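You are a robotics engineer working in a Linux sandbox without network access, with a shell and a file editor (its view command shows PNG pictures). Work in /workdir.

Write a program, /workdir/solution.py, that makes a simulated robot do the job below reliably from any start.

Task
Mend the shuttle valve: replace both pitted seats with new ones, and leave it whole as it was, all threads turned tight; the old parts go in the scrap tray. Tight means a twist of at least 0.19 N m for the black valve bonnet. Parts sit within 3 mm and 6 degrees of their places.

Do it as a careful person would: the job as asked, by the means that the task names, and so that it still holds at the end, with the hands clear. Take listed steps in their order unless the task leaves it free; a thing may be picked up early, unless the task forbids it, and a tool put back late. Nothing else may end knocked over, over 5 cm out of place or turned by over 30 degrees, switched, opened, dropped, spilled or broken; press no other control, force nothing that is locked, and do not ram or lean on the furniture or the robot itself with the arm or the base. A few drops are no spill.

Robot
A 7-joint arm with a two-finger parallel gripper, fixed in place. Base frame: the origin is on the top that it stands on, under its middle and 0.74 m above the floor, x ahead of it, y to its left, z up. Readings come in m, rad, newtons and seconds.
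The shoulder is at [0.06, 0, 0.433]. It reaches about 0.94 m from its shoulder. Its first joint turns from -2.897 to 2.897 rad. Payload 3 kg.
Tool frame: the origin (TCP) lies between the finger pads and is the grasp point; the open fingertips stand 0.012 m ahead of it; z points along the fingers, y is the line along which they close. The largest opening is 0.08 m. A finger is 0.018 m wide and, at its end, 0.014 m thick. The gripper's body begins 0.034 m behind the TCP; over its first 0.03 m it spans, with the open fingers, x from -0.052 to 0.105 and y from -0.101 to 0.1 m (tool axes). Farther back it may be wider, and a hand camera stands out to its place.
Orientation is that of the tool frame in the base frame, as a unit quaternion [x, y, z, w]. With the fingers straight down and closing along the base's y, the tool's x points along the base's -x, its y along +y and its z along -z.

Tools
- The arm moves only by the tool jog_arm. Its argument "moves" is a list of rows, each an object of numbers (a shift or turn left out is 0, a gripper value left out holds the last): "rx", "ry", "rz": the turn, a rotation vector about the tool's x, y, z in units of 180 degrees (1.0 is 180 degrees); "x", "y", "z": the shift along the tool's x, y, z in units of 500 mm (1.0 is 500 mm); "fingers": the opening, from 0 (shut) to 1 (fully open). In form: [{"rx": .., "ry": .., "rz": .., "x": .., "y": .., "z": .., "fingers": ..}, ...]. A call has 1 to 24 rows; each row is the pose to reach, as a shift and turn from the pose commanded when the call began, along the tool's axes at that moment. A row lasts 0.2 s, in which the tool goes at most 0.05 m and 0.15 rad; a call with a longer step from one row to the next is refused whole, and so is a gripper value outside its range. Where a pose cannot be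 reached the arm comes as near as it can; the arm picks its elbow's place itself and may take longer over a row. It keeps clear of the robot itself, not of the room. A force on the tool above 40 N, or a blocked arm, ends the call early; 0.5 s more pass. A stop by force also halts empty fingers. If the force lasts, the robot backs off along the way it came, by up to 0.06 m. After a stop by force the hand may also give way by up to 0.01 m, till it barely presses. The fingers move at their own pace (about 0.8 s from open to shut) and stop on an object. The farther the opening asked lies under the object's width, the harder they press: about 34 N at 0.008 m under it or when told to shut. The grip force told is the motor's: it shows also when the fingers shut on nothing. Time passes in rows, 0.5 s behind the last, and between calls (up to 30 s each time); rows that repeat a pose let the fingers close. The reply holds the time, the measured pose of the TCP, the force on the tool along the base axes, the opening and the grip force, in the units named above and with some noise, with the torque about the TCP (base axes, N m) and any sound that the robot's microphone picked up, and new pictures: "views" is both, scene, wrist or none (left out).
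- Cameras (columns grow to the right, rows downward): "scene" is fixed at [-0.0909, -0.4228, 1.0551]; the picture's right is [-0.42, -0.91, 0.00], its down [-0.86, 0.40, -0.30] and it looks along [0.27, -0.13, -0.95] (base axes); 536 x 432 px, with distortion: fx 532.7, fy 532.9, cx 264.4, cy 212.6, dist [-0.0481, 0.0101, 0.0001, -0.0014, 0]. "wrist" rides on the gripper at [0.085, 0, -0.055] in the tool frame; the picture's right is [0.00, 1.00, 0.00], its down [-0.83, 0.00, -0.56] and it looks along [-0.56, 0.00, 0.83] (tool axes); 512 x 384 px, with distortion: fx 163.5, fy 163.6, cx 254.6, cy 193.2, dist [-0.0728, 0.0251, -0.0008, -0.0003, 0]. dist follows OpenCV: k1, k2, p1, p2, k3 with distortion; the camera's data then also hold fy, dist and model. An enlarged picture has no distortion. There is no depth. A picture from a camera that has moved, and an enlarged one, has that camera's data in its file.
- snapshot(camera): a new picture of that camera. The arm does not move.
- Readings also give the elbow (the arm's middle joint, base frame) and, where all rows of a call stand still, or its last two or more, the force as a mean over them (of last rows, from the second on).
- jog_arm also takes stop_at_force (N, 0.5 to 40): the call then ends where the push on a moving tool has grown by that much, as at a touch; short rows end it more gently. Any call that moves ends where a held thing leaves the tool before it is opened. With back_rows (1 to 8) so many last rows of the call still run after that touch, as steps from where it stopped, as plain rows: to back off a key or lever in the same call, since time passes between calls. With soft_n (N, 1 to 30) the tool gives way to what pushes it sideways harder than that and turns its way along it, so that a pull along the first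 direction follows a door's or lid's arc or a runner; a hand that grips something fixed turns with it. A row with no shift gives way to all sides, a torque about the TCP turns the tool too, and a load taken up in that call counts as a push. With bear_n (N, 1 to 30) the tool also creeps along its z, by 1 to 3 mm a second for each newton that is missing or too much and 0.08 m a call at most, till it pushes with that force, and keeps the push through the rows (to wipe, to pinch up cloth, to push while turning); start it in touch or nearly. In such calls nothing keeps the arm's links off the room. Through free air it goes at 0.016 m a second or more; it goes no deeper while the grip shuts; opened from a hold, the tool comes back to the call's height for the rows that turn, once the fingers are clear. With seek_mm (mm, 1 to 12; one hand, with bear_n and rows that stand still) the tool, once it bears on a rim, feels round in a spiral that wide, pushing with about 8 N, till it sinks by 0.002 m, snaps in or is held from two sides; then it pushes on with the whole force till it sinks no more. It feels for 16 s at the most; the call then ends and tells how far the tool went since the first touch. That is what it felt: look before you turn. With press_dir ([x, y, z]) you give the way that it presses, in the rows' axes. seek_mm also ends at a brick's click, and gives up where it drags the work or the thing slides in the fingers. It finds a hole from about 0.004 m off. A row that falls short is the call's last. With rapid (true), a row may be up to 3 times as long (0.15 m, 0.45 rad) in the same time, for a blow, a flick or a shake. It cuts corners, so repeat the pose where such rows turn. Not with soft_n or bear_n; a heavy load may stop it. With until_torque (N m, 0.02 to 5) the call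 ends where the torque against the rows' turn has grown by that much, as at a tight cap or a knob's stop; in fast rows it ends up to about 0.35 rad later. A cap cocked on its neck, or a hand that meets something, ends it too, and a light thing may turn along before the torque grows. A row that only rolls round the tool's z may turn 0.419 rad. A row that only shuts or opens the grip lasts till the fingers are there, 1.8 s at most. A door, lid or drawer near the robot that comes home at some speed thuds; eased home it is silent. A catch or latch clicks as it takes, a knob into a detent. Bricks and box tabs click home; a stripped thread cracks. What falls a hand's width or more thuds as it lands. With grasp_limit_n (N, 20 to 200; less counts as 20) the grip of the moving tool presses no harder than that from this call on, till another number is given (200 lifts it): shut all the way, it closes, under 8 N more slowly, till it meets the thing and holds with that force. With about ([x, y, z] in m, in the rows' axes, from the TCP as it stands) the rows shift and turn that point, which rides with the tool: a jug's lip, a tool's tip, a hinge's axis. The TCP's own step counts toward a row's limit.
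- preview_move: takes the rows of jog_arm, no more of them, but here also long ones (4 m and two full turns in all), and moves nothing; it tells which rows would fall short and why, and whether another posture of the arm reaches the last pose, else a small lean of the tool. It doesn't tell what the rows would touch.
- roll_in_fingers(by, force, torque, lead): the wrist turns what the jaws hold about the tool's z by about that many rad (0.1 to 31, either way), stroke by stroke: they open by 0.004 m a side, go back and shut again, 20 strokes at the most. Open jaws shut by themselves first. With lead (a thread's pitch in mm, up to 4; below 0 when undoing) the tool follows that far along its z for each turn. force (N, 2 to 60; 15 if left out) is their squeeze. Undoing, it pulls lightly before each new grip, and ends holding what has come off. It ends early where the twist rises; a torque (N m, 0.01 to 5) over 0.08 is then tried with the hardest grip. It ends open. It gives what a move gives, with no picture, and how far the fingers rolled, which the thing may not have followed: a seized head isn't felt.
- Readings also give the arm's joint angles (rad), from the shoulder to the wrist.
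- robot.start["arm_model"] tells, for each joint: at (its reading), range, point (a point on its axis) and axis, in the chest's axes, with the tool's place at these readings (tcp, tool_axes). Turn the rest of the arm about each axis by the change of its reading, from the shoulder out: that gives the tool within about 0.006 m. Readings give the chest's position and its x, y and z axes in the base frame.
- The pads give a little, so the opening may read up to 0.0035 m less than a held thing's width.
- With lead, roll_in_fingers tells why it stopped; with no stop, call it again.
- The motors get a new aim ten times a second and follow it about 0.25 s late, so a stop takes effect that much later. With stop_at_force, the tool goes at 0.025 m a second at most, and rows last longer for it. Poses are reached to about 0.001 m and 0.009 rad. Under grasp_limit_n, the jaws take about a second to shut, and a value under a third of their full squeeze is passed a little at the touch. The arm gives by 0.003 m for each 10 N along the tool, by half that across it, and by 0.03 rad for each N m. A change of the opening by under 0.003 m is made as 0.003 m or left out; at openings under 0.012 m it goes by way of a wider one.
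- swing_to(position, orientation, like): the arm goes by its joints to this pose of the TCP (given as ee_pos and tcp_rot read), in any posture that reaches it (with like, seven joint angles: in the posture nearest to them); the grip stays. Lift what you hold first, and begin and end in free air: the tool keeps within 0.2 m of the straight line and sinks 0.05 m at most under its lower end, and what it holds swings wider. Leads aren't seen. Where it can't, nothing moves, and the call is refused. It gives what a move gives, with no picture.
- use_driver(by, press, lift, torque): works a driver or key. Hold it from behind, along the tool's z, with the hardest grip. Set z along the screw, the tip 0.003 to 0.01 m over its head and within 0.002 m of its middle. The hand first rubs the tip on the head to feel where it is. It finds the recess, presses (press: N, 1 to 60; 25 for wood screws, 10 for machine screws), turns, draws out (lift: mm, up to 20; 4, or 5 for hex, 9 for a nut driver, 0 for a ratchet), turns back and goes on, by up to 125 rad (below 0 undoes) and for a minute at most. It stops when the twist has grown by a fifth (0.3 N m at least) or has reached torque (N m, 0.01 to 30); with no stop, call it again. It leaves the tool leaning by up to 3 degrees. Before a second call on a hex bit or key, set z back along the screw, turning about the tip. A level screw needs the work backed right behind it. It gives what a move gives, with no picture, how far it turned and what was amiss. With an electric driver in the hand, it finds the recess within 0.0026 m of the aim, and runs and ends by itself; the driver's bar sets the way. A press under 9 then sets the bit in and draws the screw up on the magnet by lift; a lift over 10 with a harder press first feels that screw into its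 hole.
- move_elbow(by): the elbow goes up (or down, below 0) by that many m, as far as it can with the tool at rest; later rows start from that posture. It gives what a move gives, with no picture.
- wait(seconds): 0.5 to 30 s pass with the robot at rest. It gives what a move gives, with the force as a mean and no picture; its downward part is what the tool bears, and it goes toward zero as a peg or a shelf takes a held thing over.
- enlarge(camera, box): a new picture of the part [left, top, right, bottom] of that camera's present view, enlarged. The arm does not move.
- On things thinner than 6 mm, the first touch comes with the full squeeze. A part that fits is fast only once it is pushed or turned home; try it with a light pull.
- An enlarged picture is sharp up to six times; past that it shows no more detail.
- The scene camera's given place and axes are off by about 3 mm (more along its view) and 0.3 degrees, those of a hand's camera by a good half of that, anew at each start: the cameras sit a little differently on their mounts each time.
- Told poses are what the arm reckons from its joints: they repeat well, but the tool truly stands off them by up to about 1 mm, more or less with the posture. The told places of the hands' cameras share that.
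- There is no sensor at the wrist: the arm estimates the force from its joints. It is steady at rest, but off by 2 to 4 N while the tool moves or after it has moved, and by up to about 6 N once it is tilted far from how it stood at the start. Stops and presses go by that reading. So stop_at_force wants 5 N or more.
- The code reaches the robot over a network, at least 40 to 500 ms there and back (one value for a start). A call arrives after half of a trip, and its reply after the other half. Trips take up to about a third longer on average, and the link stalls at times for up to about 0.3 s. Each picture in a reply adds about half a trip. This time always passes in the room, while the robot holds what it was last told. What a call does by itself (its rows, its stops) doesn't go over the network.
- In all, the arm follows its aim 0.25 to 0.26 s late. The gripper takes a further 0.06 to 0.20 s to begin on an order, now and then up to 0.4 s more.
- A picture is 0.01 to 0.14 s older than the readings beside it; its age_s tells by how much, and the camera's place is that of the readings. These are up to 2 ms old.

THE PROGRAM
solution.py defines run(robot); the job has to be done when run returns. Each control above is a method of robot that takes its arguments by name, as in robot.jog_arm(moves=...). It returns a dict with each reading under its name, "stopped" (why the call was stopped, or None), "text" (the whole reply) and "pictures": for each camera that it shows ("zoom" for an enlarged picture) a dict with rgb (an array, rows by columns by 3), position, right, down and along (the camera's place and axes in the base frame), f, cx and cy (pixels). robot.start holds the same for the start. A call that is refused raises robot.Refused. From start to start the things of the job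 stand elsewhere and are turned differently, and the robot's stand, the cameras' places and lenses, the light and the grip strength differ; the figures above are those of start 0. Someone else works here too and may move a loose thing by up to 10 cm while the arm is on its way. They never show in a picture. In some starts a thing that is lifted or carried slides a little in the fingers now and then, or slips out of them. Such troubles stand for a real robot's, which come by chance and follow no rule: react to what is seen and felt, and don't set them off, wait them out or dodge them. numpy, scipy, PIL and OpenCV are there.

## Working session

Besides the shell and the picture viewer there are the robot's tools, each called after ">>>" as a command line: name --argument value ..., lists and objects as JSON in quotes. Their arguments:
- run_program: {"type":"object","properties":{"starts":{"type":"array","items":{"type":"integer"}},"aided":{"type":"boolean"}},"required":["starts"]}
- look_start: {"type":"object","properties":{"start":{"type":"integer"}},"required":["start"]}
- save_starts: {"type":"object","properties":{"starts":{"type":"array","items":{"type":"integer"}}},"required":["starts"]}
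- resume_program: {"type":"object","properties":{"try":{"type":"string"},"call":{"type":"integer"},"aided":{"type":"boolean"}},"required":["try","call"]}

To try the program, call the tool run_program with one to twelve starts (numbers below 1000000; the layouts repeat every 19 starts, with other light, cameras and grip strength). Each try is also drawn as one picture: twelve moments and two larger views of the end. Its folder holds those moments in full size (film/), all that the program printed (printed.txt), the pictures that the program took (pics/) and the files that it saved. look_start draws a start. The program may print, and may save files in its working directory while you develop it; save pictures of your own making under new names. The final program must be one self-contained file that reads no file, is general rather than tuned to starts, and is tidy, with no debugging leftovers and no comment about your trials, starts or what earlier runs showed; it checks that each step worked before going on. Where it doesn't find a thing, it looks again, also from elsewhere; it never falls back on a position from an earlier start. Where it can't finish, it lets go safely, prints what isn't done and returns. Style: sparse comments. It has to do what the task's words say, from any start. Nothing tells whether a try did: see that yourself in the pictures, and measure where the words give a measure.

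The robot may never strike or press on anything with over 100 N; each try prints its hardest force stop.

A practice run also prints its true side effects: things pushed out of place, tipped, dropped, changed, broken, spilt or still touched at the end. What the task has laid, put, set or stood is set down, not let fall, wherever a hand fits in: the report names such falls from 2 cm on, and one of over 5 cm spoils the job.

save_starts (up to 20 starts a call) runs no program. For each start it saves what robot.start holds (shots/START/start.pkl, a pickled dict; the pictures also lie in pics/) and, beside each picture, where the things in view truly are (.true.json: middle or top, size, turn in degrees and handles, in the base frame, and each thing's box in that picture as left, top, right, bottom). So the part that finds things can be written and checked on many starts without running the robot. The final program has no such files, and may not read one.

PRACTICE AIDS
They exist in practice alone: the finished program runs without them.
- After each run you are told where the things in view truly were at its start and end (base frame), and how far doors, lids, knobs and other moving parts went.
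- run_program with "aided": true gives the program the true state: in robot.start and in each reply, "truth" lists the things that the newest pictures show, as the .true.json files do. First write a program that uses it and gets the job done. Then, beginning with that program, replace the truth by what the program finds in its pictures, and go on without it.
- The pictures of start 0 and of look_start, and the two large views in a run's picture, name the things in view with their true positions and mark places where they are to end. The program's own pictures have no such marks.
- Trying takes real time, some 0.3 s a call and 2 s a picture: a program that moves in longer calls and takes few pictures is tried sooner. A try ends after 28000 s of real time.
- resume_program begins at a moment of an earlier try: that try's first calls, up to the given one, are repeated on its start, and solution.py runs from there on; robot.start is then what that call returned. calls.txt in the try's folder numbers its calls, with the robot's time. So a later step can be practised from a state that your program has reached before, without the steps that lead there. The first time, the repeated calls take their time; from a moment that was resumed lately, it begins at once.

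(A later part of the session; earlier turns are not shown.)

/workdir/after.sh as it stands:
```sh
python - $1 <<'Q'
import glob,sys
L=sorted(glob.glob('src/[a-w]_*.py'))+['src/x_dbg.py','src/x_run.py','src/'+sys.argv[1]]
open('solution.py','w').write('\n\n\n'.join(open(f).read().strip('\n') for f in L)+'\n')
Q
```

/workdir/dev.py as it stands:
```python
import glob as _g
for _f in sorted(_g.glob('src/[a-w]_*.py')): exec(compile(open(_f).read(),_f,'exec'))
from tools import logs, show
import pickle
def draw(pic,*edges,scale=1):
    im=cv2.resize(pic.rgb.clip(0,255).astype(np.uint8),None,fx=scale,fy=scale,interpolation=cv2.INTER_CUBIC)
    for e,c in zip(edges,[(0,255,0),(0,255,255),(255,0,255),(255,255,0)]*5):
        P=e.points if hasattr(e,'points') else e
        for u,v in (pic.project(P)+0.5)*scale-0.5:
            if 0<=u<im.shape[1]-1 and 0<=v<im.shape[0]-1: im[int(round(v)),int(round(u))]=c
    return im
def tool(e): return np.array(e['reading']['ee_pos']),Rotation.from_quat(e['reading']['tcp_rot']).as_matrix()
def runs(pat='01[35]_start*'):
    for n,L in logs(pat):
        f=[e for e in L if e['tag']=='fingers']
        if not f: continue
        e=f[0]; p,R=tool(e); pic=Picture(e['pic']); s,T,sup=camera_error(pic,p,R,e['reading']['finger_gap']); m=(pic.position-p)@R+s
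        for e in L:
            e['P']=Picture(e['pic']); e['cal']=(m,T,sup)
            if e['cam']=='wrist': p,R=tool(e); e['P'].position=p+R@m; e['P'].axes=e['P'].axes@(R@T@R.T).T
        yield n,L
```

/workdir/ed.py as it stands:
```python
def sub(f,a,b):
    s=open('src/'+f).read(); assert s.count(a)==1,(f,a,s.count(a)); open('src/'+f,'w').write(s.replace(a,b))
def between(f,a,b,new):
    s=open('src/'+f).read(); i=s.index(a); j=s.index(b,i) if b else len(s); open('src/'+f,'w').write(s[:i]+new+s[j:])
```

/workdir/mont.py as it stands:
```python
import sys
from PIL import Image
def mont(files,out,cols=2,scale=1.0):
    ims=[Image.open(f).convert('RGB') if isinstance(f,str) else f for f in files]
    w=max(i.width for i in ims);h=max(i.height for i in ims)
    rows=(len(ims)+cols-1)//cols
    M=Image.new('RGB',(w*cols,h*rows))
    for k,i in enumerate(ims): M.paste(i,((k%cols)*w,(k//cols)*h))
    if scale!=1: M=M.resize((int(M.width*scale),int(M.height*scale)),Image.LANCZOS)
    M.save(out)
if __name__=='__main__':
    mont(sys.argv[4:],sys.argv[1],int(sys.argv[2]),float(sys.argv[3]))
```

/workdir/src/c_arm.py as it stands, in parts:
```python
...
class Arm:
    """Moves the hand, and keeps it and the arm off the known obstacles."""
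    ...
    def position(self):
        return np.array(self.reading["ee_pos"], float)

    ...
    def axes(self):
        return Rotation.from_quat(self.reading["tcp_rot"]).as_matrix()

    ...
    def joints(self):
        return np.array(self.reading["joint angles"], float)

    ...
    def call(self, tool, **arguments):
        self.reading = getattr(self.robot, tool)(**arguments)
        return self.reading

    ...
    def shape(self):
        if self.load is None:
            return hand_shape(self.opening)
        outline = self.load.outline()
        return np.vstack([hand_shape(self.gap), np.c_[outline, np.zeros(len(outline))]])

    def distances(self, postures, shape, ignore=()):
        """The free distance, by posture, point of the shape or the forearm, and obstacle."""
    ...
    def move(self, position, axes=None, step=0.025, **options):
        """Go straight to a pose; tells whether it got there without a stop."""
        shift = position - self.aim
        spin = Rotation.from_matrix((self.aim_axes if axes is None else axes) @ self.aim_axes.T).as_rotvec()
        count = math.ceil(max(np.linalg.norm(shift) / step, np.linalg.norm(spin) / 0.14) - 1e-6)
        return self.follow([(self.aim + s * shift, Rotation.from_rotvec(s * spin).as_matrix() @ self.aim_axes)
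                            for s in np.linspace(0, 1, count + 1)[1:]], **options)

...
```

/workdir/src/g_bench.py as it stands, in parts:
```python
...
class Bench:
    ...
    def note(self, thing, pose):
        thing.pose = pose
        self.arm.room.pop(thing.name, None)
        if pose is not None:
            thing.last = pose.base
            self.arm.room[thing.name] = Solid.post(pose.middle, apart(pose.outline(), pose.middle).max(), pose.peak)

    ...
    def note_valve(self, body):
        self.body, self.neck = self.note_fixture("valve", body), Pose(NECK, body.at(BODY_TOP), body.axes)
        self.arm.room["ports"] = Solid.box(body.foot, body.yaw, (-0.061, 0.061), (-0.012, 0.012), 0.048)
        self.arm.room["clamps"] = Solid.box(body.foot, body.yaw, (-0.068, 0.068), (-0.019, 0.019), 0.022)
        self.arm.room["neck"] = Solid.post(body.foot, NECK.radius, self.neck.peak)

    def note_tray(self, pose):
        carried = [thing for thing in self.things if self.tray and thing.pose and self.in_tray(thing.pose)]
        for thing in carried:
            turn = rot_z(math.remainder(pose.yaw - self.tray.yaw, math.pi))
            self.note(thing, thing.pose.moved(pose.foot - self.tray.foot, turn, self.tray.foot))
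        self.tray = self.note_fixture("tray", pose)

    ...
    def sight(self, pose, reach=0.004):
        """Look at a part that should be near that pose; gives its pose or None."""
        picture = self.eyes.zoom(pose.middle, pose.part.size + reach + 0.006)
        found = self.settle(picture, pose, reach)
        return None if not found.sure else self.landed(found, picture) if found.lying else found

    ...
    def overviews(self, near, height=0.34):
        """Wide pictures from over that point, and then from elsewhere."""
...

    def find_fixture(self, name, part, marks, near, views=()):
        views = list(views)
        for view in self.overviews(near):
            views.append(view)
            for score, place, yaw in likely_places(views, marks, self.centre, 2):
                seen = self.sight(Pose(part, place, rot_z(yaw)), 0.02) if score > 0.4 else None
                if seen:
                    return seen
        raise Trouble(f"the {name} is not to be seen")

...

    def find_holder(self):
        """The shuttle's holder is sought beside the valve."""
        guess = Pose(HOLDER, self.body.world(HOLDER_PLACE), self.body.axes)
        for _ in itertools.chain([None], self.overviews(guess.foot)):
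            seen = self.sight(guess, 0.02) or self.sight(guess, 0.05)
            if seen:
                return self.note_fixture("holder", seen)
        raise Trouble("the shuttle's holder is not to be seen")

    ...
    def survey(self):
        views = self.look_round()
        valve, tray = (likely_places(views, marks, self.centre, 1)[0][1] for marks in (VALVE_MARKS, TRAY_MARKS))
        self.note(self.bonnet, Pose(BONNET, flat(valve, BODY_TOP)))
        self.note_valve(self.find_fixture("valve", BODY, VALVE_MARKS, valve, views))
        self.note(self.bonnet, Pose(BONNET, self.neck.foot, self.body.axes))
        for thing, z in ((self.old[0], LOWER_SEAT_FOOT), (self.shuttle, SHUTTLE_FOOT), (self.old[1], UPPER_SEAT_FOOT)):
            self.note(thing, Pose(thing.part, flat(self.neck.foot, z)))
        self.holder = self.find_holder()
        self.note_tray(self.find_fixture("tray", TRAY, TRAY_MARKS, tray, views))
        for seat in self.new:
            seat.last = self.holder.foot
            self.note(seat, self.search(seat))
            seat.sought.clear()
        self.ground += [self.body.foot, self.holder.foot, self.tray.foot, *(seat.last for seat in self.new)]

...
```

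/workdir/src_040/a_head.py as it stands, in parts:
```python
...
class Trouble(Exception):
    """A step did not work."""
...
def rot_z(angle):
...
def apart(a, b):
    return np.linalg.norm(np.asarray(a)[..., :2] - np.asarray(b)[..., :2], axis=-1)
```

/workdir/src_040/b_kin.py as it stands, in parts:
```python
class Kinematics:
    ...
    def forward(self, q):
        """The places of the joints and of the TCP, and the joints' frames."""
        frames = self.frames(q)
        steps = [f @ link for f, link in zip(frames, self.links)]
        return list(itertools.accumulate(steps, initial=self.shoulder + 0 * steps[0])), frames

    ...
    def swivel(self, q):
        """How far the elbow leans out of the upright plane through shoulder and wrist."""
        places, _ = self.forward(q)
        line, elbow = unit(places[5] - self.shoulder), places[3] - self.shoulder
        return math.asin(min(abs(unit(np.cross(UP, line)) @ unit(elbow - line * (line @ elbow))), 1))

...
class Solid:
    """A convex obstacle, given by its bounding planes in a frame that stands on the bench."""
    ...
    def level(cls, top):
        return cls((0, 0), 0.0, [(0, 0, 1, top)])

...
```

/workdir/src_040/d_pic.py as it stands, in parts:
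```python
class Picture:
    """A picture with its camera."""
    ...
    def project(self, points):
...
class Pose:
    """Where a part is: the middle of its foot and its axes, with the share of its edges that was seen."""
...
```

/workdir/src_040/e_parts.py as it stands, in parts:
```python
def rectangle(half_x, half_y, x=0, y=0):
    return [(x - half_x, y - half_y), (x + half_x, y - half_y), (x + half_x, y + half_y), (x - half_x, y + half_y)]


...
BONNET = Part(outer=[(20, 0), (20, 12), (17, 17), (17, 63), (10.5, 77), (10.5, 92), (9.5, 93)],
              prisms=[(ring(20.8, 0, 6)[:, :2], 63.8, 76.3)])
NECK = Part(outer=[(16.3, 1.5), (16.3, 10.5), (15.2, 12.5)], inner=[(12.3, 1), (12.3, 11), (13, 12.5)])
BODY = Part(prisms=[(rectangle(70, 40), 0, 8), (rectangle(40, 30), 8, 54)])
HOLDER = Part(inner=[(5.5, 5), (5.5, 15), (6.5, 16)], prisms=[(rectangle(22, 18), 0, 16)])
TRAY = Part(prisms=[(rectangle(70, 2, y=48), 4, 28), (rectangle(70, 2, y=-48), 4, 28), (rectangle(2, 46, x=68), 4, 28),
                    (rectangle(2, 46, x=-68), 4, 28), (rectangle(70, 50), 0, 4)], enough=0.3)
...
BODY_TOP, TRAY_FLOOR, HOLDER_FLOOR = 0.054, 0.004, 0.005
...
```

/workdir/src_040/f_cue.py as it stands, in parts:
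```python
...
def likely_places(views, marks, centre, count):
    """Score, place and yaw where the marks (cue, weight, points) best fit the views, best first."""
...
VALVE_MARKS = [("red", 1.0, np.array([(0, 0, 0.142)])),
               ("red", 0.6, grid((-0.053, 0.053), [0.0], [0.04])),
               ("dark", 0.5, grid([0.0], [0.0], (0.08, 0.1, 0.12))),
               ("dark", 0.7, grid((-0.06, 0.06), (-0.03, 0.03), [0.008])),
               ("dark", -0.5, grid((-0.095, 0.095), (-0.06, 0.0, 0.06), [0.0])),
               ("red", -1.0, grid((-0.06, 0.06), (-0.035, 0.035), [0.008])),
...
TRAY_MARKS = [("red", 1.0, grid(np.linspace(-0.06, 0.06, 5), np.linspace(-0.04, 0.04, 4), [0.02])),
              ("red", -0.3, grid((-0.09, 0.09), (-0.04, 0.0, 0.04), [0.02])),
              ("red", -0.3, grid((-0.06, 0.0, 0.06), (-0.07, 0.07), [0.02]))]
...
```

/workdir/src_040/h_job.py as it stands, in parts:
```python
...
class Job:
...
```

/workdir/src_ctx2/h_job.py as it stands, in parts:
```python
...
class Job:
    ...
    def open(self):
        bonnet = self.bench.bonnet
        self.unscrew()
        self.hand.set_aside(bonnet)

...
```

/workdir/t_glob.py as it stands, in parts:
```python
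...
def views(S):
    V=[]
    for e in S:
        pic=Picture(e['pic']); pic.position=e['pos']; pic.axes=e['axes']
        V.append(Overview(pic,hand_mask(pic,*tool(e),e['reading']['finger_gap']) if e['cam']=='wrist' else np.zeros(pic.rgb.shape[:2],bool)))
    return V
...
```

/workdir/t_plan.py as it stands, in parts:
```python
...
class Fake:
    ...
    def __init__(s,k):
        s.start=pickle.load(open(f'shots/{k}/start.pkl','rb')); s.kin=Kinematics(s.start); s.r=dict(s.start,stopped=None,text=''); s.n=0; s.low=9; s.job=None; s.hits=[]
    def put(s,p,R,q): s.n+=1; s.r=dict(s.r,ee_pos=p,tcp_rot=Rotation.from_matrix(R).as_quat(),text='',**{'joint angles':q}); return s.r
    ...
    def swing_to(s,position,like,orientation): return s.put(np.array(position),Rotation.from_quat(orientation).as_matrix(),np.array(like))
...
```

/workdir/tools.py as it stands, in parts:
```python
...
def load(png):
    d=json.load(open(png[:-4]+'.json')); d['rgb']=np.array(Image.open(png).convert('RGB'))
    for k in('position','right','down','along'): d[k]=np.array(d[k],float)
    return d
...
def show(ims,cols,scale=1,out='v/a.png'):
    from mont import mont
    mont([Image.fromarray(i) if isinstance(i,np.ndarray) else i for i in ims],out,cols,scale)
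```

```bash
cd /workdir && cat src/f_cue.py; ls runs/042_start333/pics | grep png | head -9; python mont.py v/a.png 2 0.9 runs/042_start333/pics/000_scene.png $(ls runs/042_start333/pics/*_wrist.png | sed -n 2,4p); grep -h "match BODY" runs/04*/trace.txt runs/03[0-3]*/trace.txt | awk '{print $4}' | sort -n | tr '\n' ' '
```

```text
def silhouette(picture, points, margin=2):
    """The pixels that the hull of these points covers."""
    mask = np.zeros(picture.rgb.shape[:2], np.uint8)
    ahead = points[(points - picture.position) @ picture.axes[2] > 0.005]
    if len(ahead) > 2:
        hull = cv2.convexHull(np.clip(picture.project(ahead), -5000, 5000).round().astype(np.int32))
        cv2.fillConvexPoly(mask, hull, 1)
        cv2.polylines(mask, [hull], True, 1, 2 * margin + 1)
    return mask > 0


class Overview:
    """A wide picture, with maps from -1 to 1 of what is red, dark and printed; 0 where the hand hides the view."""

    def __init__(self, picture, hidden):
        self.picture, self.open = picture, ~hidden
        tone = np.log(cv2.GaussianBlur(picture.rgb, (0, 0), 0.7) + 30)
        light = tone.mean(2) - np.median(tone.mean(2)[self.open])
        ink = (picture.contrast(1.0) > 0.12) & self.open
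        inked, shown = (cv2.GaussianBlur(mask.astype(np.float32), (0, 0), 9) for mask in (ink, self.open))
        near = np.ones((5, 5), np.uint8)
        cues = {"red": cv2.dilate((tone[..., 0] - tone[..., 1:].max(2) - 0.45) / 0.2, near),
                "dark": (-light - 0.35) / 0.2,
                "white": cv2.dilate((light - 0.15) / 0.15, near),
                "print": (inked / (shown + 0.01) - 0.12) / 0.1}
        self.cues = {name: (np.clip(cue, -1, 1) * self.open).astype(np.float32) for name, cue in cues.items()}

    def cue(self, name, points):
        return sample(self.cues[name], self.picture.project(points))

    def spots(self, level, mask):
        """The points of that level where something small stands out within the mask, and how strongly."""
        edge_map = self.picture.edge_map(1.0) * (mask & self.open)[..., None]
        xx, xy, yy = np.moveaxis(cv2.GaussianBlur(edge_map, (0, 0), 2.5), -1, 0)
        strength = np.sqrt(np.maximum((xx + yy) / 2 - np.hypot((xx - yy) / 2, xy), 0)) * self.open
        line = span(0.7, 0.002)
        cells = grid(line, line, [0.0]).reshape(len(line), len(line), 3) + flat(self.picture.position, level)
        laid = sample(strength.astype(np.float32), self.picture.project(cells))
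        peaks = (laid == ndimage.maximum_filter(laid, 21)) & (laid > 0.03)
        return cells[peaks], laid[peaks]


def likely_places(views, marks, centre, count):
    """Score, place and yaw where the marks (cue, weight, points) best fit the views, best first."""
    step, reach, pad = 0.006, 0.72, 70
    line = span(reach + pad * step, step)
    size, cells = len(line) - 2 * pad, grid(line, line, [0.0]).reshape(len(line), len(line), 3) + flat(centre)
    layers = {(name, z): np.mean([view.cue(name, cells + z * UP) for view in views], 0)
              for name, _, points in marks for z in set(points[:, 2])}
    best, best_yaw = np.full((size, size), -np.inf), np.zeros((size, size))
    for yaw in np.radians(np.arange(0, 360, 4)):
        score = np.zeros((size, size), np.float32)
        for name, weight, points in marks:
            for (i, j), z in zip((points @ rot_z(yaw).T / step).round().astype(int)[:, :2] + pad, points[:, 2]):
                score += weight / len(points) * layers[name, z][i:i + size, j:j + size]
        best_yaw[score > best] = yaw
        best = np.maximum(best, score)
    peaks = np.argwhere(best == ndimage.maximum_filter(best, 11))
    found = [(best[i, j], cells[i + pad, j + pad], best_yaw[i, j]) for i, j in peaks]
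    return sorted(found, key=lambda item: -item[0])[:count]


def on_leaflet(across, up):
    """Points of the leaflet's face, in a frame at the middle of its front foot."""
    return grid(across, up) @ np.array([(LEAFLET_HALF, 0, 0), (0, *LEAFLET_TOP)])


LEAFLET_MARKS = [("print", 1.0, on_leaflet(np.linspace(-0.9, 0.9, 8), np.linspace(0.08, 0.92, 6))),
                 ("print", -0.3, on_leaflet((-1.25, 1.25), np.linspace(0.08, 0.92, 6))),
                 ("print", -0.2, grid(np.linspace(-0.18, 0.18, 6), [-0.05], [0.0])),
                 ("dark", -0.5, on_leaflet(np.linspace(-0.9, 0.9, 8), np.linspace(0.08, 0.92, 6)))]
VALVE_MARKS = [("red", 1.0, np.array([(0, 0, 0.142)])),
               ("red", 0.6, grid((-0.053, 0.053), [0.0], [0.04])),
               ("dark", 0.5, grid([0.0], [0.0], (0.08, 0.1, 0.12))),
               ("dark", 0.7, grid((-0.06, 0.06), (-0.03, 0.03), [0.008])),
               ("dark", -0.5, grid((-0.095, 0.095), (-0.06, 0.0, 0.06), [0.0])),
               ("red", -1.0, grid((-0.06, 0.06), (-0.035, 0.035), [0.008])),
               ("white", 0.4, np.array([flat(HOLDER_PLACE, 0.016)]))]
TRAY_MARKS = [("red", 1.0, grid(np.linspace(-0.06, 0.06, 5), np.linspace(-0.04, 0.04, 4), [0.02])),
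              ("red", -0.3, grid((-0.09, 0.09), (-0.04, 0.0, 0.04), [0.02])),
              ("red", -0.3, grid((-0.06, 0.0, 0.06), (-0.07, 0.07), [0.02]))]


def fit_leaflet(views, guesses):
    """The share of the leaflet's outline that shows, and its place and yaw, near the best of the guesses."""
    corners = on_leaflet((-1, 1), (0, 1))[[0, 2, 3, 1]]
    points, tangents = segments(list(zip(corners, np.roll(corners, -1, 0))), 0.02)

    def settle(place, yaw, reach, step, sigma):
        shifts, options = grid(span(reach, step), span(reach, step), [0.0]), []
        maps = [view.picture.edge_map(sigma) * view.open[..., None] for view in views]
        for turned in yaw + span(3.5 * reach, 5 * step):
            laid = [Edges(view.picture, points @ rot_z(turned).T + place, tangents @ rot_z(turned).T) for view in views]
            scores = sum(edges.scores(edge_map, shifts) * len(edges.points) for edges, edge_map in zip(laid, maps))
            options.append((scores.max() / len(points) / len(views), place + shifts[scores.argmax()], turned))
        return max(options, key=lambda option: option[0])

    rough = [settle(place, yaw, 0.056, 0.008, 2.5) for _, place, yaw in guesses]
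    return max((settle(place, yaw, 0.012, 0.003, 1.2) for _, place, yaw in rough), key=lambda option: option[0])
000_scene.png
000_wrist.png
003_wrist.png
004_zoom.png
008_wrist.png
012_wrist.png
013_zoom.png
014_zoom.png
015_zoom.png
0.08 0.39 0.42 0.59 0.61 0.63 0.65 0.66 0.67 0.67 0.68 0.68 0.68 0.69 0.71 0.71 0.71 0.72 0.72 0.72 0.73 0.73 0.73 0.74 0.74 0.75 0.78 0.79 0.79 0.80 0.80 0.81 0.83 0.83 0.88 0.88 0.89 0.92 0.93 0.93 0.93 0.94 0.94 0.94 0.94 0.95 0.95 0.95 0.95 0.95 0.95 0.95 0.95 0.95 0.95 0.95 0.95 0.96 0.96 0.96 0.96 0.96 0.96 0.96 0.96 0.96 0.97 0.98 
```

View /workdir/v/a.png

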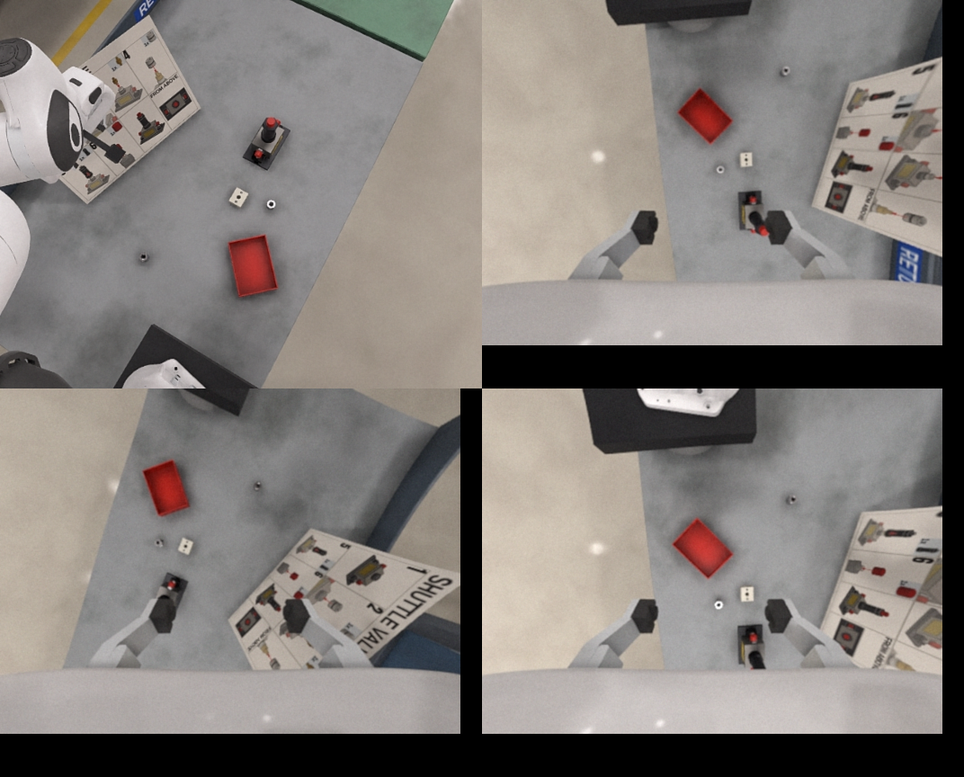

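```bash
cd /workdir && export OMP_NUM_THREADS=1 OPENBLAS_NUM_THREADS=1; python - <<'P'
from ed import *
between('g_bench.py','    def find_fixture(self','    def find_holder(self','''    def find_fixture(self, name, part, marks, views):
        """Look from over the likeliest place, and then from elsewhere, till the part's edges show."""
        def likely():
            found = likely_places(views, marks, self.centre, 6)
            return [item for item in found if part is TRAY or apart(item[1], self.tray.foot) > 0.1][:2]

        for view in self.overviews(likely()[0][1] if views else self.tray.foot):
            views.append(view)
            for score, place, yaw in likely():
                seen = self.sight(Pose(part, place, rot_z(yaw)), 0.02) if score > 0.4 else None
                if seen:
                    return seen
        raise Trouble(f"the {name} is not to be seen")

    def find_tray(self):
        self.note_tray(self.sight(self.tray, 0.015) or self.find_fixture("tray", TRAY, TRAY_MARKS, []))

''')
between('g_bench.py','''        valve, tray = (likely_places''','''        self.note(self.bonnet, Pose(BONNET, self.neck.foot''','''        self.arm.room[self.bonnet.name] = Solid.level(BODY_TOP + BONNET.height)
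        self.note_tray(self.find_fixture("tray", TRAY, TRAY_MARKS, views))
        self.note_valve(self.find_fixture("valve", BODY, VALVE_MARKS, views))
''')
sub('g_bench.py','''        self.note_tray(self.find_fixture("tray", TRAY, TRAY_MARKS, tray, views))
''','')
sub('e_parts.py','''(rectangle(40, 30), 8, 54)])''','''(rectangle(40, 30), 8, 54)], enough=0.5)''')
P
cat > t_first.py <<'P'
from t_plan import *
import glob
for f in sorted(glob.glob('shots/*/start.pkl'),key=lambda f:int(f.split('/')[1])):
    k=int(f.split('/')[1])
    if len(sys.argv)>1 and str(k) not in sys.argv[1:]: continue
    rb=Fake(k); job=Job(rb); b=job.bench; arm=job.arm; b.eyes.overview=lambda:None; arm.room['leaflet']=Solid.level(.27)
    q0=arm.joints; p0=arm.position; W=[]; sw=rb.swing_to
    def s2(**kw): W.append(np.round(kw['like'],2).tolist()); return sw(**kw)
    rb.swing_to=s2
    next(b.overviews(None)); print(k,k%19,p0.round(2),q0.round(2),'->',arm.position.round(2),W)
P
python t_first.py 320 301 16; grep -h -m1 "#1 " runs/040_start301/trace.txt | cut -c1-150
```

```text
16 16 [-0.09  0.4   0.35] [ 1.49 -0.26  0.44  2.57  0.15  0.81  1.82] -> [0.34 0.51 0.4 ] [[1.07, 0.44, 0.0, 1.5, -0.0, 1.66, -0.0]]
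301 16 [0.25 0.3  0.36] [ 1.01 -0.5   0.02  2.76  0.01  0.88  1.01] -> [0.3  0.35 0.4 ] [[0.96, -0.06, 0.0, 2.18, 0.0, 1.47, -0.0]]
320 16 [-0.16  0.34  0.43] [ 1.25 -0.61  0.81  2.48  0.47  1.15  1.76] -> [0.28 0.54 0.4 ] [[1.19, 0.41, -0.0, 1.53, 0.0, 1.64, -0.0]]
  #1 swing t 2.3 [0.3001, 0.3469, 0.4003] F [-3.0, 0.6, 1.5] Mz 0.06 g 0.0799 q [0.98, -0.07, -0.01, 2.18, -0.0, 1.47, 0.0]  
```

```bash
cd /workdir && cat > src/x_exp.py <<'P'
def run(robot):
    arm=Arm(robot); k=arm.kin; q0=arm.joints; goal=np.array([1.19,.41,0,1.53,0,1.64,0])
    def sw(q,tag,like=True):
        p,f=k.forward(q)
        try:
            r=robot.swing_to(position=p[7].tolist(),orientation=Rotation.from_matrix(f[6]).as_quat().tolist(),**(dict(like=q.tolist()) if like else {})); print(tag,'ok',np.round(r['joint angles'],2)); return True
        except robot.Refused as e: print(tag,e); return False
    for t in np.linspace(0,1,6):
        q=q0+t*(goal-q0); print(k.forward(q)[0][7].round(2),k.forward(q)[0][3].round(2),arm.distances([q],arm.shape()).min((0,1)).round(3))
    sw(goal,'goal')
    for t in (.75,.5,.25,.1):
        if sw(q0+t*(goal-q0),t): break
    sw(goal,'goal')
    sw(q0,'back')
    sw(goal,'goal free',False)
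P
./after.sh x_exp.py
```

```text
(no output)
```

>>> run_program --starts '[320]' --aided true

```text
start 320: the program ran to its end; ended at 3 s after 8 calls; force stops 0; side effects: none; picture: runs/044_start320/film.png
truly, at the start (base frame, m): new seat middle [0.125, 0.788, 0.011], turned -47.0 degrees; new seat middle [0.18, 0.487, 0.011], turned -22.0 degrees; black valve bonnet middle [0.145, 0.36, 0.099], turned -90.0 degrees; red bonnet cap middle [0.145, 0.36, 0.139], turned -90.0 degrees; scrap tray top [0.298, 0.634, 0.004], turned -174.0 degrees
truly, at the end (base frame, m): new seat middle [0.125, 0.788, 0.011], turned -47.0 degrees; new seat middle [0.18, 0.487, 0.011], turned -22.0 degrees; black valve bonnet middle [0.145, 0.36, 0.099], turned -90.0 degrees; red bonnet cap middle [0.145, 0.36, 0.139], turned -90.0 degrees; scrap tray top [0.298, 0.634, 0.004], turned -174.0 degrees
[-0.16  0.35  0.43] [-0.04 -0.11  0.72] [ 0.415  0.315 -0.09 ]
[-0.13  0.4   0.47] [-0.01 -0.04  0.75] [ 0.454  0.354 -0.048]
[-0.06  0.47  0.49] [0.03 0.02 0.76] [0.472 0.372 0.02 ]
[0.04 0.52 0.48] [0.06 0.08 0.75] [0.464 0.364 0.075]
[0.16 0.54 0.45] [0.1  0.14 0.73] [0.432 0.332 0.109]
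[0.28 0.54 0.4 ] [0.14 0.19 0.69] [0.388 0.295 0.146]
goal it found no way there; nothing moved
0.75 it found no way there; nothing moved
0.5 it found no way there; nothing moved
0.25 it found no way there; nothing moved
0.1 it found no way there; nothing moved
goal it found no way there; nothing moved
back ok [ 1.25 -0.61  0.81  2.48  0.47  1.15  1.76]
goal free it found no way there; nothing moved
```

>>> save_starts --starts '[396,415,434,453,472,491,398,417,436,455,474,493,400,419,438,457,476,495,403,422]'

```text
shots/396: start.pkl, pics/000_scene.true.json, pics/000_wrist.true.json
shots/415: start.pkl, pics/000_scene.true.json, pics/000_wrist.true.json
shots/434: start.pkl, pics/000_scene.true.json, pics/000_wrist.true.json
shots/453: start.pkl, pics/000_scene.true.json, pics/000_wrist.true.json
shots/472: start.pkl, pics/000_scene.true.json, pics/000_wrist.true.json
shots/491: start.pkl, pics/000_scene.true.json, pics/000_wrist.true.json
shots/398: start.pkl, pics/000_scene.true.json, pics/000_wrist.true.json
shots/417: start.pkl, pics/000_scene.true.json, pics/000_wrist.true.json
shots/436: start.pkl, pics/000_scene.true.json, pics/000_wrist.true.json
shots/455: start.pkl, pics/000_scene.true.json, pics/000_wrist.true.json
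shots/474: start.pkl, pics/000_scene.true.json, pics/000_wrist.true.json
shots/493: start.pkl, pics/000_scene.true.json, pics/000_wrist.true.json
shots/400: start.pkl, pics/000_scene.true.json, pics/000_wrist.true.json
shots/419: start.pkl, pics/000_scene.true.json, pics/000_wrist.true.json
shots/438: start.pkl, pics/000_scene.true.json, pics/000_wrist.true.json
shots/457: start.pkl, pics/000_scene.true.json, pics/000_wrist.true.json
shots/476: start.pkl, pics/000_scene.true.json, pics/000_wrist.true.json
shots/495: start.pkl, pics/000_scene.true.json, pics/000_wrist.true.json
shots/403: start.pkl, pics/000_scene.true.json, pics/000_wrist.true.json
shots/422: start.pkl, pics/000_scene.true.json, pics/000_wrist.true.json
```

```bash
cd /workdir && export OMP_NUM_THREADS=1 OPENBLAS_NUM_THREADS=1; cat > t_clear.py <<'P'
from t_plan import *
import glob
R=[]
for f in glob.glob('shots/*/start.pkl'):
    k=int(f.split('/')[1]); arm=Arm(Fake(k)); d=arm.distances([arm.joints],arm.shape())[0]
    R.append((d[:,2].min().round(3),k,k%19,int(d[:,2].argmin()),arm.position.round(2).tolist(),arm.joints.round(2).tolist(),round(arm.kin.swivel(arm.joints),2)))
print(len(R))
for r in sorted(R)[:12]: print(*r)
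print('min z',min(r[4][2] for r in R))
P
python t_clear.py
```

```text
41
-0.09 320 16 136 [-0.16, 0.34, 0.43] [1.25, -0.61, 0.81, 2.48, 0.47, 1.15, 1.76] 0.51
-0.038 438 1 133 [-0.13, 0.47, 0.42] [1.01, -0.19, 0.91, 2.23, 0.18, 1.03, 1.82] 0.17
-0.03 434 16 133 [-0.07, 0.44, 0.39] [1.05, -0.31, 0.78, 2.41, 0.26, 0.96, 1.65] 0.23
-0.019 16 16 133 [-0.09, 0.4, 0.35] [1.49, -0.26, 0.44, 2.57, 0.15, 0.81, 1.82] 0.12
-0.004 400 1 133 [0.0, 0.42, 0.38] [1.01, -0.39, 0.69, 2.51, 0.29, 0.96, 1.48] 0.27
0.003 436 18 130 [-0.04, 0.48, 0.4] [0.87, -0.19, 0.87, 2.3, 0.18, 0.97, 1.63] 0.16
0.014 1 1 133 [0.03, 0.41, 0.36] [1.07, -0.38, 0.58, 2.62, 0.27, 0.87, 1.44] 0.23
0.039 493 18 130 [-0.01, 0.54, 0.36] [1.77, 0.08, -0.07, 2.18, 0.01, 0.88, 1.69] 0.01
0.068 419 1 130 [0.07, 0.49, 0.35] [1.33, -0.07, 0.22, 2.38, 0.02, 0.83, 1.53] 0.01
0.081 4 4 127 [0.13, 0.53, 0.36] [1.44, 0.06, 0.0, 2.2, 0.0, 0.89, 1.44] 0.0
0.087 491 16 130 [0.13, 0.48, 0.37] [1.35, -0.1, 0.09, 2.36, 0.01, 0.88, 1.43] 0.01
0.093 11 11 127 [0.37, 0.18, 0.39] [0.46, -0.53, 0.05, 2.71, 0.03, 0.96, 0.49] 0.03
min z 0.32
```

```bash
cd /workdir && cat > src/x_exp.py <<'P'
def run(robot):
    arm=Arm(robot); k=arm.kin; goal=np.array([1.19,.41,0,1.53,0,1.64,0])
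    def st(tag): print(tag,arm.position.round(2),arm.joints.round(2),round(k.swivel(arm.joints),2),arm.distances([arm.joints],arm.shape()).min((0,1))[2].round(3),arm.reading.get('text','')[-90:].replace('\n',' ') if 'out of' in arm.reading.get('text','') else '')
    def sw(q,tag):
        p,f=k.forward(q)
        try:
            robot.swing_to(position=p[7].tolist(),orientation=Rotation.from_matrix(f[6]).as_quat().tolist(),like=q.tolist()); print(tag,'ok'); return True
        except robot.Refused as e: print(tag,'refused'); return False
    if sw(goal,'goal'): return
    for i in range(6):
        try: arm.move(arm.aim+np.array([.03,.01,0]))
        except Trouble as e: print(e)
        st('jog')
        if sw(goal,'goal'): return
P
./after.sh x_exp.py
```

```text
(no output)
```

>>> run_program --starts '[320,438]' --aided true

```text
start 320: the program ran to its end; ended at 12 s after 13 calls; force stops 0; side effects: none; picture: runs/046_start320/film.png
truly, at the start (base frame, m): new seat middle [0.125, 0.788, 0.011], turned -47.0 degrees; new seat middle [0.18, 0.487, 0.011], turned -22.0 degrees; black valve bonnet middle [0.145, 0.36, 0.099], turned -90.0 degrees; red bonnet cap middle [0.145, 0.36, 0.139], turned -90.0 degrees; scrap tray top [0.298, 0.634, 0.004], turned -174.0 degrees
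truly, at the end (base frame, m): new seat middle [0.125, 0.788, 0.011], turned -47.0 degrees; new seat middle [0.18, 0.487, 0.011], turned -22.0 degrees; black valve bonnet middle [0.145, 0.36, 0.099], turned -90.0 degrees; red bonnet cap middle [0.145, 0.36, 0.139], turned -90.0 degrees; scrap tray top [0.298, 0.634, 0.004], turned -174.0 degrees
goal refused
jog [-0.13  0.35  0.43] [ 1.05 -0.73  0.9   2.49  0.59  1.22  1.58] 0.66 -0.081 
goal refused
jog [-0.1   0.36  0.43] [ 0.84 -0.87  0.98  2.48  0.72  1.32  1.39] 0.85 -0.064 
goal refused
jog [-0.07  0.37  0.43] [ 0.54 -1.18  1.06  2.46  0.94  1.56  1.13] 1.22 -0.059 
goal refused
the arm cannot follow
jog [-0.06  0.38  0.43] [ 0.28 -1.54  1.04  2.42  1.14  1.89  0.93] 1.48 -0.085 ion: [0.0002, 0.0, 0.4329] chest axes: [[1.0, 0.0, 0.0], [0.0, 1.0, 0.0], [0.0, 0.0, 1.0]]
goal refused
the arm cannot follow
jog [-0.06  0.38  0.43] [ 0.28 -1.54  1.04  2.42  1.14  1.89  0.93] 1.48 -0.084 ion: [0.0002, 0.0, 0.4329] chest axes: [[1.0, 0.0, 0.0], [0.0, 1.0, 0.0], [0.0, 0.0, 1.0]]
goal refused
the arm cannot follow
jog [-0.06  0.38  0.43] [ 0.28 -1.54  1.04  2.42  1.14  1.89  0.93] 1.48 -0.084 ion: [0.0002, 0.0, 0.4329] chest axes: [[1.0, 0.0, 0.0], [0.0, 1.0, 0.0], [0.0, 0.0, 1.0]]
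goal refused

start 438: the program ran to its end; ended at 3 s after 1 calls; force stops 0; side effects: none; picture: runs/046_start438/film.png
truly, at the start (base frame, m): new seat middle [0.326, 0.54, 0.011], turned -98.0 degrees; new seat middle [0.287, 0.302, 0.011], turned 118.0 degrees; black valve bonnet middle [0.255, 0.69, 0.099], turned 90.0 degrees; red bonnet cap middle [0.255, 0.69, 0.139], turned 90.0 degrees; scrap tray top [0.272, 0.19, 0.004], turned 22.0 degrees; shuttle valve leaflet middle [-0.062, 0.464, 0.133], turned 107.0 degrees
truly, at the end (base frame, m): new seat middle [0.326, 0.54, 0.011], turned -98.0 degrees; new seat middle [0.287, 0.302, 0.011], turned 118.0 degrees; black valve bonnet middle [0.255, 0.69, 0.099], turned 90.0 degrees; red bonnet cap middle [0.255, 0.69, 0.139], turned 90.0 degrees; scrap tray top [0.272, 0.19, 0.004], turned 22.0 degrees
goal ok
```

```bash
cd /workdir && ls runs/046_start320/film; python mont.py v/a.png 2 0.8 shots/320/pics/000_scene.png shots/320/pics/000_wrist.png $(ls runs/046_start320/film/* | tail -1) shots/438/pics/000_wrist.png; python - <<'P'
from t_plan import *
for k in (320,438,0,301):
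    rb=Fake(k); arm=Arm(rb); p,f=arm.kin.forward(arm.joints); print(k,np.round(rb.start['pictures']['scene']['position'],2),'elbow',p[3].round(2),'wrist',p[5].round(2),p[6].round(2))
P
```

```text
00_0s.png
01_0s.png
02_6s.png
03_6s.png
04_6s.png
05_6s.png
06_11s.png
07_11s.png
08_11s.png
09_11s.png
10_12s.png
11_12s.png
320 [0.04 0.48 1.09] elbow [-0.04 -0.11  0.72] wrist [-0.15  0.26  0.64] [-0.16  0.35  0.53]
438 [0.51 1.12 0.74] elbow [-0.    0.03  0.75] wrist [-0.11  0.38  0.63] [-0.13  0.47  0.52]
0 [-0.09 -0.42  1.06] elbow [ 0.04 -0.02  0.76] wrist [-0.16 -0.29  0.56] [-0.21 -0.36  0.45]
301 [-0.02  1.07  0.85] elbow [ 0.02 -0.07  0.75] wrist [0.2  0.23 0.57] [0.25 0.3  0.46]
```

View /workdir/v/a.png

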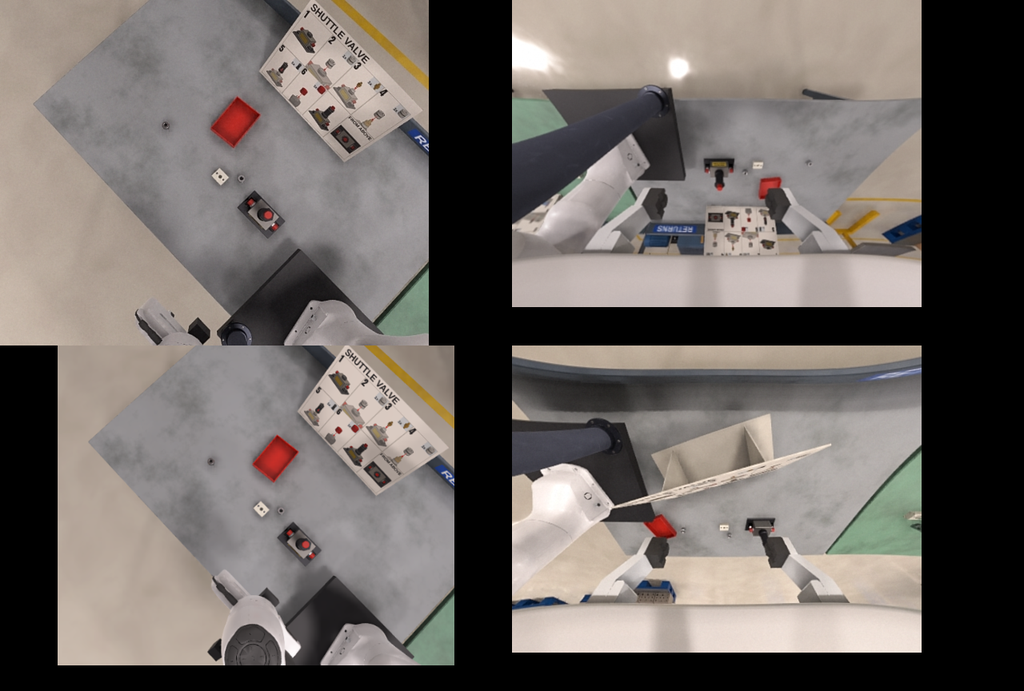

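```bash
cd /workdir && python - <<'P'
s=open('src/x_exp.py').read()
i=s.index('    for i in range(6):')
s=s[:i]+'''    for i in range(2):
        try: arm.call('move_elbow',by=0.02); print(arm.reading['text'][-200:].replace('\\n',' ')[:0],arm.reading['stopped'])
        except robot.Refused as e: print(e)
        st('elbow')
        if sw(goal,'goal'): return
    for i in range(4):
        try: arm.move(arm.aim+np.array([0,.03,.03]))
        except Trouble as e: print(e)
        st('jog')
        if sw(goal,'goal'): return
'''
open('src/x_exp.py','w').write(s)
P
./after.sh x_exp.py
```

```text
(no output)
```

>>> run_program --starts '[320]' --aided true

```text
start 320: the program ran to its end; ended at 12 s after 13 calls; force stops 0; side effects: none; picture: runs/047_start320/film.png
truly, at the start (base frame, m): new seat middle [0.125, 0.788, 0.011], turned -47.0 degrees; new seat middle [0.18, 0.487, 0.011], turned -22.0 degrees; black valve bonnet middle [0.145, 0.36, 0.099], turned -90.0 degrees; red bonnet cap middle [0.145, 0.36, 0.139], turned -90.0 degrees; scrap tray top [0.298, 0.634, 0.004], turned -174.0 degrees
truly, at the end (base frame, m): new seat middle [0.125, 0.788, 0.011], turned -47.0 degrees; new seat middle [0.18, 0.487, 0.011], turned -22.0 degrees; black valve bonnet middle [0.145, 0.36, 0.099], turned -90.0 degrees; red bonnet cap middle [0.145, 0.36, 0.139], turned -90.0 degrees; scrap tray top [0.298, 0.634, 0.004], turned -174.0 degrees
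goal refused
 None
elbow [-0.16  0.34  0.43] [ 1.25 -0.61  0.81  2.48  0.47  1.15  1.76] 0.51 -0.09 
goal refused
 None
elbow [-0.16  0.34  0.43] [ 1.25 -0.61  0.81  2.48  0.47  1.15  1.76] 0.51 -0.09 
goal refused
jog [-0.16  0.37  0.46] [ 0.89 -0.77  1.01  2.33  0.65  1.34  1.57] 0.78 -0.064 
goal refused
jog [-0.16  0.41  0.49] [ 0.64 -0.89  1.09  2.18  0.76  1.51  1.45] 0.98 -0.075 
goal refused
jog [-0.16  0.44  0.52] [ 0.38 -1.07  1.1   2.01  0.91  1.72  1.33] 1.25 -0.088 
goal refused
jog [-0.16  0.46  0.55] [ 0.19 -1.13  1.09  1.85  0.99  1.86  1.29] 1.39 -0.069 
goal refused
```

```bash
cd /workdir && python - <<'P'
from t_plan import *
import glob
R=[]
for f in glob.glob('shots/*/start.pkl'):
    k=int(f.split('/')[1]); s=pickle.load(open(f,'rb'))
    for n in ('scene','wrist'):
        p=Picture(s['pictures'][n]); z=np.arange(.1,1.2,.05); P=np.c_[0*z-.16,0*z+.17,z]; uv=p.project(P); ok=((P-p.position)@p.axes[2]>.05)&(uv>0).all(1)&(uv<p.size).all(1)
        if ok.any(): R.append((round(z[ok].max(),2),k,n))
print(sorted(R)[::-1][:8])
P
```

```text
[(np.float64(0.6), 396, 'scene'), (np.float64(0.6), 11, 'scene'), (np.float64(0.55), 491, 'scene'), (np.float64(0.5), 415, 'scene'), (np.float64(0.45), 301, 'scene'), (np.float64(0.4), 472, 'scene'), (np.float64(0.4), 453, 'scene'), (np.float64(0.4), 438, 'scene')]
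```

```bash
cd /workdir && python - <<'P'
from t_plan import *
ims=[]
for k in (396,11):
    s=pickle.load(open(f'shots/{k}/start.pkl','rb')); p=Picture(s['pictures']['scene']); im=np.ascontiguousarray(p.rgb.astype(np.uint8))
    for z in np.arange(.1,.7,.1):
        u,v=p.project(np.array([-.16,.17,z])).astype(int); cv2.circle(im,(int(u),int(v)),2,(0,255,0),-1); cv2.putText(im,'%.1f'%z,(int(u)+6,int(v)),0,.4,(255,0,0))
    ims.append(cv2.resize(im,(536,432)))
cv2.imwrite('v/a.png',np.hstack(ims)[...,::-1])
P
```

```text
(no output)
```

View /workdir/v/a.png

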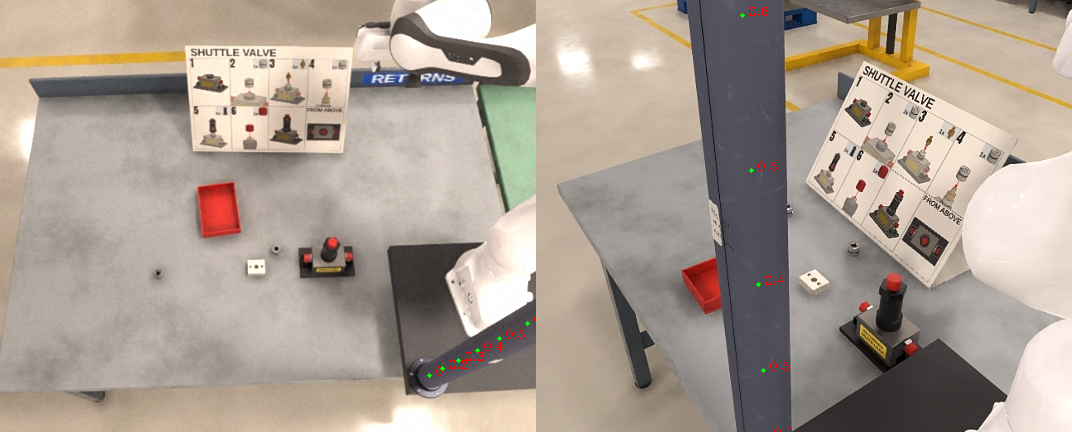

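```bash
cd /workdir && cat > src/x_exp.py <<'P'
def run(robot):
    arm=Arm(robot); k=arm.kin; goal=np.array([1.19,.41,0,1.53,0,1.64,0]); q0=arm.joints
    def sw(q,like=True):
        p,f=k.forward(q)
        try:
            r=robot.swing_to(position=p[7].tolist(),orientation=Rotation.from_matrix(f[6]).as_quat().tolist(),**(dict(like=q.tolist()) if like else {})); return np.round(r['joint angles'],2).tolist()
        except robot.Refused as e: return None
    out=[]
    for i,d in [(0,-.05),(0,-.15),(0,-.4),(0,-.9),(0,.05),(1,.1),(1,-.1),(2,-.1),(2,.1),(3,.1),(3,-.1),(4,.2),(4,-.2),(5,.2),(6,-.3)]:
        q=q0.copy(); q[i]+=d; r=sw(q)
        if r:
            g=sw(goal) if i in(0,2) else None; out.append((i,d,r,'goal',bool(g),'back',bool(sw(q0))))
    for o in out: print(o)
    print(robot.preview_move(moves=[dict(x=-.02)])['text'][:400])
P
./after.sh x_exp.py
```

```text
(no output)
```

>>> run_program --starts '[320]' --aided true

```text
start 320: the program ran to its end; ended at 15 s after 20 calls; force stops 0; side effects: none; picture: runs/048_start320/film.png
truly, at the start (base frame, m): new seat middle [0.125, 0.788, 0.011], turned -47.0 degrees; new seat middle [0.18, 0.487, 0.011], turned -22.0 degrees; black valve bonnet middle [0.145, 0.36, 0.099], turned -90.0 degrees; red bonnet cap middle [0.145, 0.36, 0.139], turned -90.0 degrees; scrap tray top [0.298, 0.634, 0.004], turned -174.0 degrees
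truly, at the end (base frame, m): new seat middle [0.125, 0.788, 0.011], turned -47.0 degrees; new seat middle [0.18, 0.487, 0.011], turned -22.0 degrees; black valve bonnet middle [0.145, 0.36, 0.099], turned -90.0 degrees; red bonnet cap middle [0.145, 0.36, 0.139], turned -90.0 degrees; scrap tray top [0.298, 0.634, 0.004], turned -174.0 degrees
(3, -0.1, [1.25, -0.61, 0.81, 2.38, 0.47, 1.15, 1.76], 'goal', False, 'back', True)
(4, -0.2, [1.23, -0.62, 0.82, 2.48, 0.29, 1.16, 1.74], 'goal', False, 'back', True)
(5, 0.2, [1.26, -0.61, 0.79, 2.49, 0.47, 1.34, 1.76], 'goal', False, 'back', True)
(6, -0.3, [1.26, -0.6, 0.8, 2.49, 0.46, 1.15, 1.46], 'goal', False, 'back', True)
every row is in reach
```

>>> save_starts --starts '[510,529,548,567,586,605,624,643,662,681,700,719,738,757,776,795,814,833,852,871]'

```text
shots/510: start.pkl, pics/000_scene.true.json, pics/000_wrist.true.json
shots/529: start.pkl, pics/000_scene.true.json, pics/000_wrist.true.json
shots/548: start.pkl, pics/000_scene.true.json, pics/000_wrist.true.json
shots/567: start.pkl, pics/000_scene.true.json, pics/000_wrist.true.json
shots/586: start.pkl, pics/000_scene.true.json, pics/000_wrist.true.json
shots/605: start.pkl, pics/000_scene.true.json, pics/000_wrist.true.json
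shots/624: start.pkl, pics/000_scene.true.json, pics/000_wrist.true.json
shots/643: start.pkl, pics/000_scene.true.json, pics/000_wrist.true.json
shots/662: start.pkl, pics/000_scene.true.json, pics/000_wrist.true.json
shots/681: start.pkl, pics/000_scene.true.json, pics/000_wrist.true.json
shots/700: start.pkl, pics/000_scene.true.json, pics/000_wrist.true.json
shots/719: start.pkl, pics/000_scene.true.json, pics/000_wrist.true.json
shots/738: start.pkl, pics/000_scene.true.json, pics/000_wrist.true.json
shots/757: start.pkl, pics/000_scene.true.json, pics/000_wrist.true.json
shots/776: start.pkl, pics/000_scene.true.json, pics/000_wrist.true.json
shots/795: start.pkl, pics/000_scene.true.json, pics/000_wrist.true.json
shots/814: start.pkl, pics/000_scene.true.json, pics/000_wrist.true.json
shots/833: start.pkl, pics/000_scene.true.json, pics/000_wrist.true.json
shots/852: start.pkl, pics/000_scene.true.json, pics/000_wrist.true.json
shots/871: start.pkl, pics/000_scene.true.json, pics/000_wrist.true.json
```

>>> save_starts --starts '[514,533,552,571,590,609,628,647,666,685,512,531,550,569,588,607,626,645,664,683]'

```text
shots/514: start.pkl, pics/000_scene.true.json, pics/000_wrist.true.json
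shots/533: start.pkl, pics/000_scene.true.json, pics/000_wrist.true.json
shots/552: start.pkl, pics/000_scene.true.json, pics/000_wrist.true.json
shots/571: start.pkl, pics/000_scene.true.json, pics/000_wrist.true.json
shots/590: start.pkl, pics/000_scene.true.json, pics/000_wrist.true.json
shots/609: start.pkl, pics/000_scene.true.json, pics/000_wrist.true.json
shots/628: start.pkl, pics/000_scene.true.json, pics/000_wrist.true.json
shots/647: start.pkl, pics/000_scene.true.json, pics/000_wrist.true.json
shots/666: start.pkl, pics/000_scene.true.json, pics/000_wrist.true.json
shots/685: start.pkl, pics/000_scene.true.json, pics/000_wrist.true.json
shots/512: start.pkl, pics/000_scene.true.json, pics/000_wrist.true.json
shots/531: start.pkl, pics/000_scene.true.json, pics/000_wrist.true.json
shots/550: start.pkl, pics/000_scene.true.json, pics/000_wrist.true.json
shots/569: start.pkl, pics/000_scene.true.json, pics/000_wrist.true.json
shots/588: start.pkl, pics/000_scene.true.json, pics/000_wrist.true.json
shots/607: start.pkl, pics/000_scene.true.json, pics/000_wrist.true.json
shots/626: start.pkl, pics/000_scene.true.json, pics/000_wrist.true.json
shots/645: start.pkl, pics/000_scene.true.json, pics/000_wrist.true.json
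shots/664: start.pkl, pics/000_scene.true.json, pics/000_wrist.true.json
shots/683: start.pkl, pics/000_scene.true.json, pics/000_wrist.true.json
```

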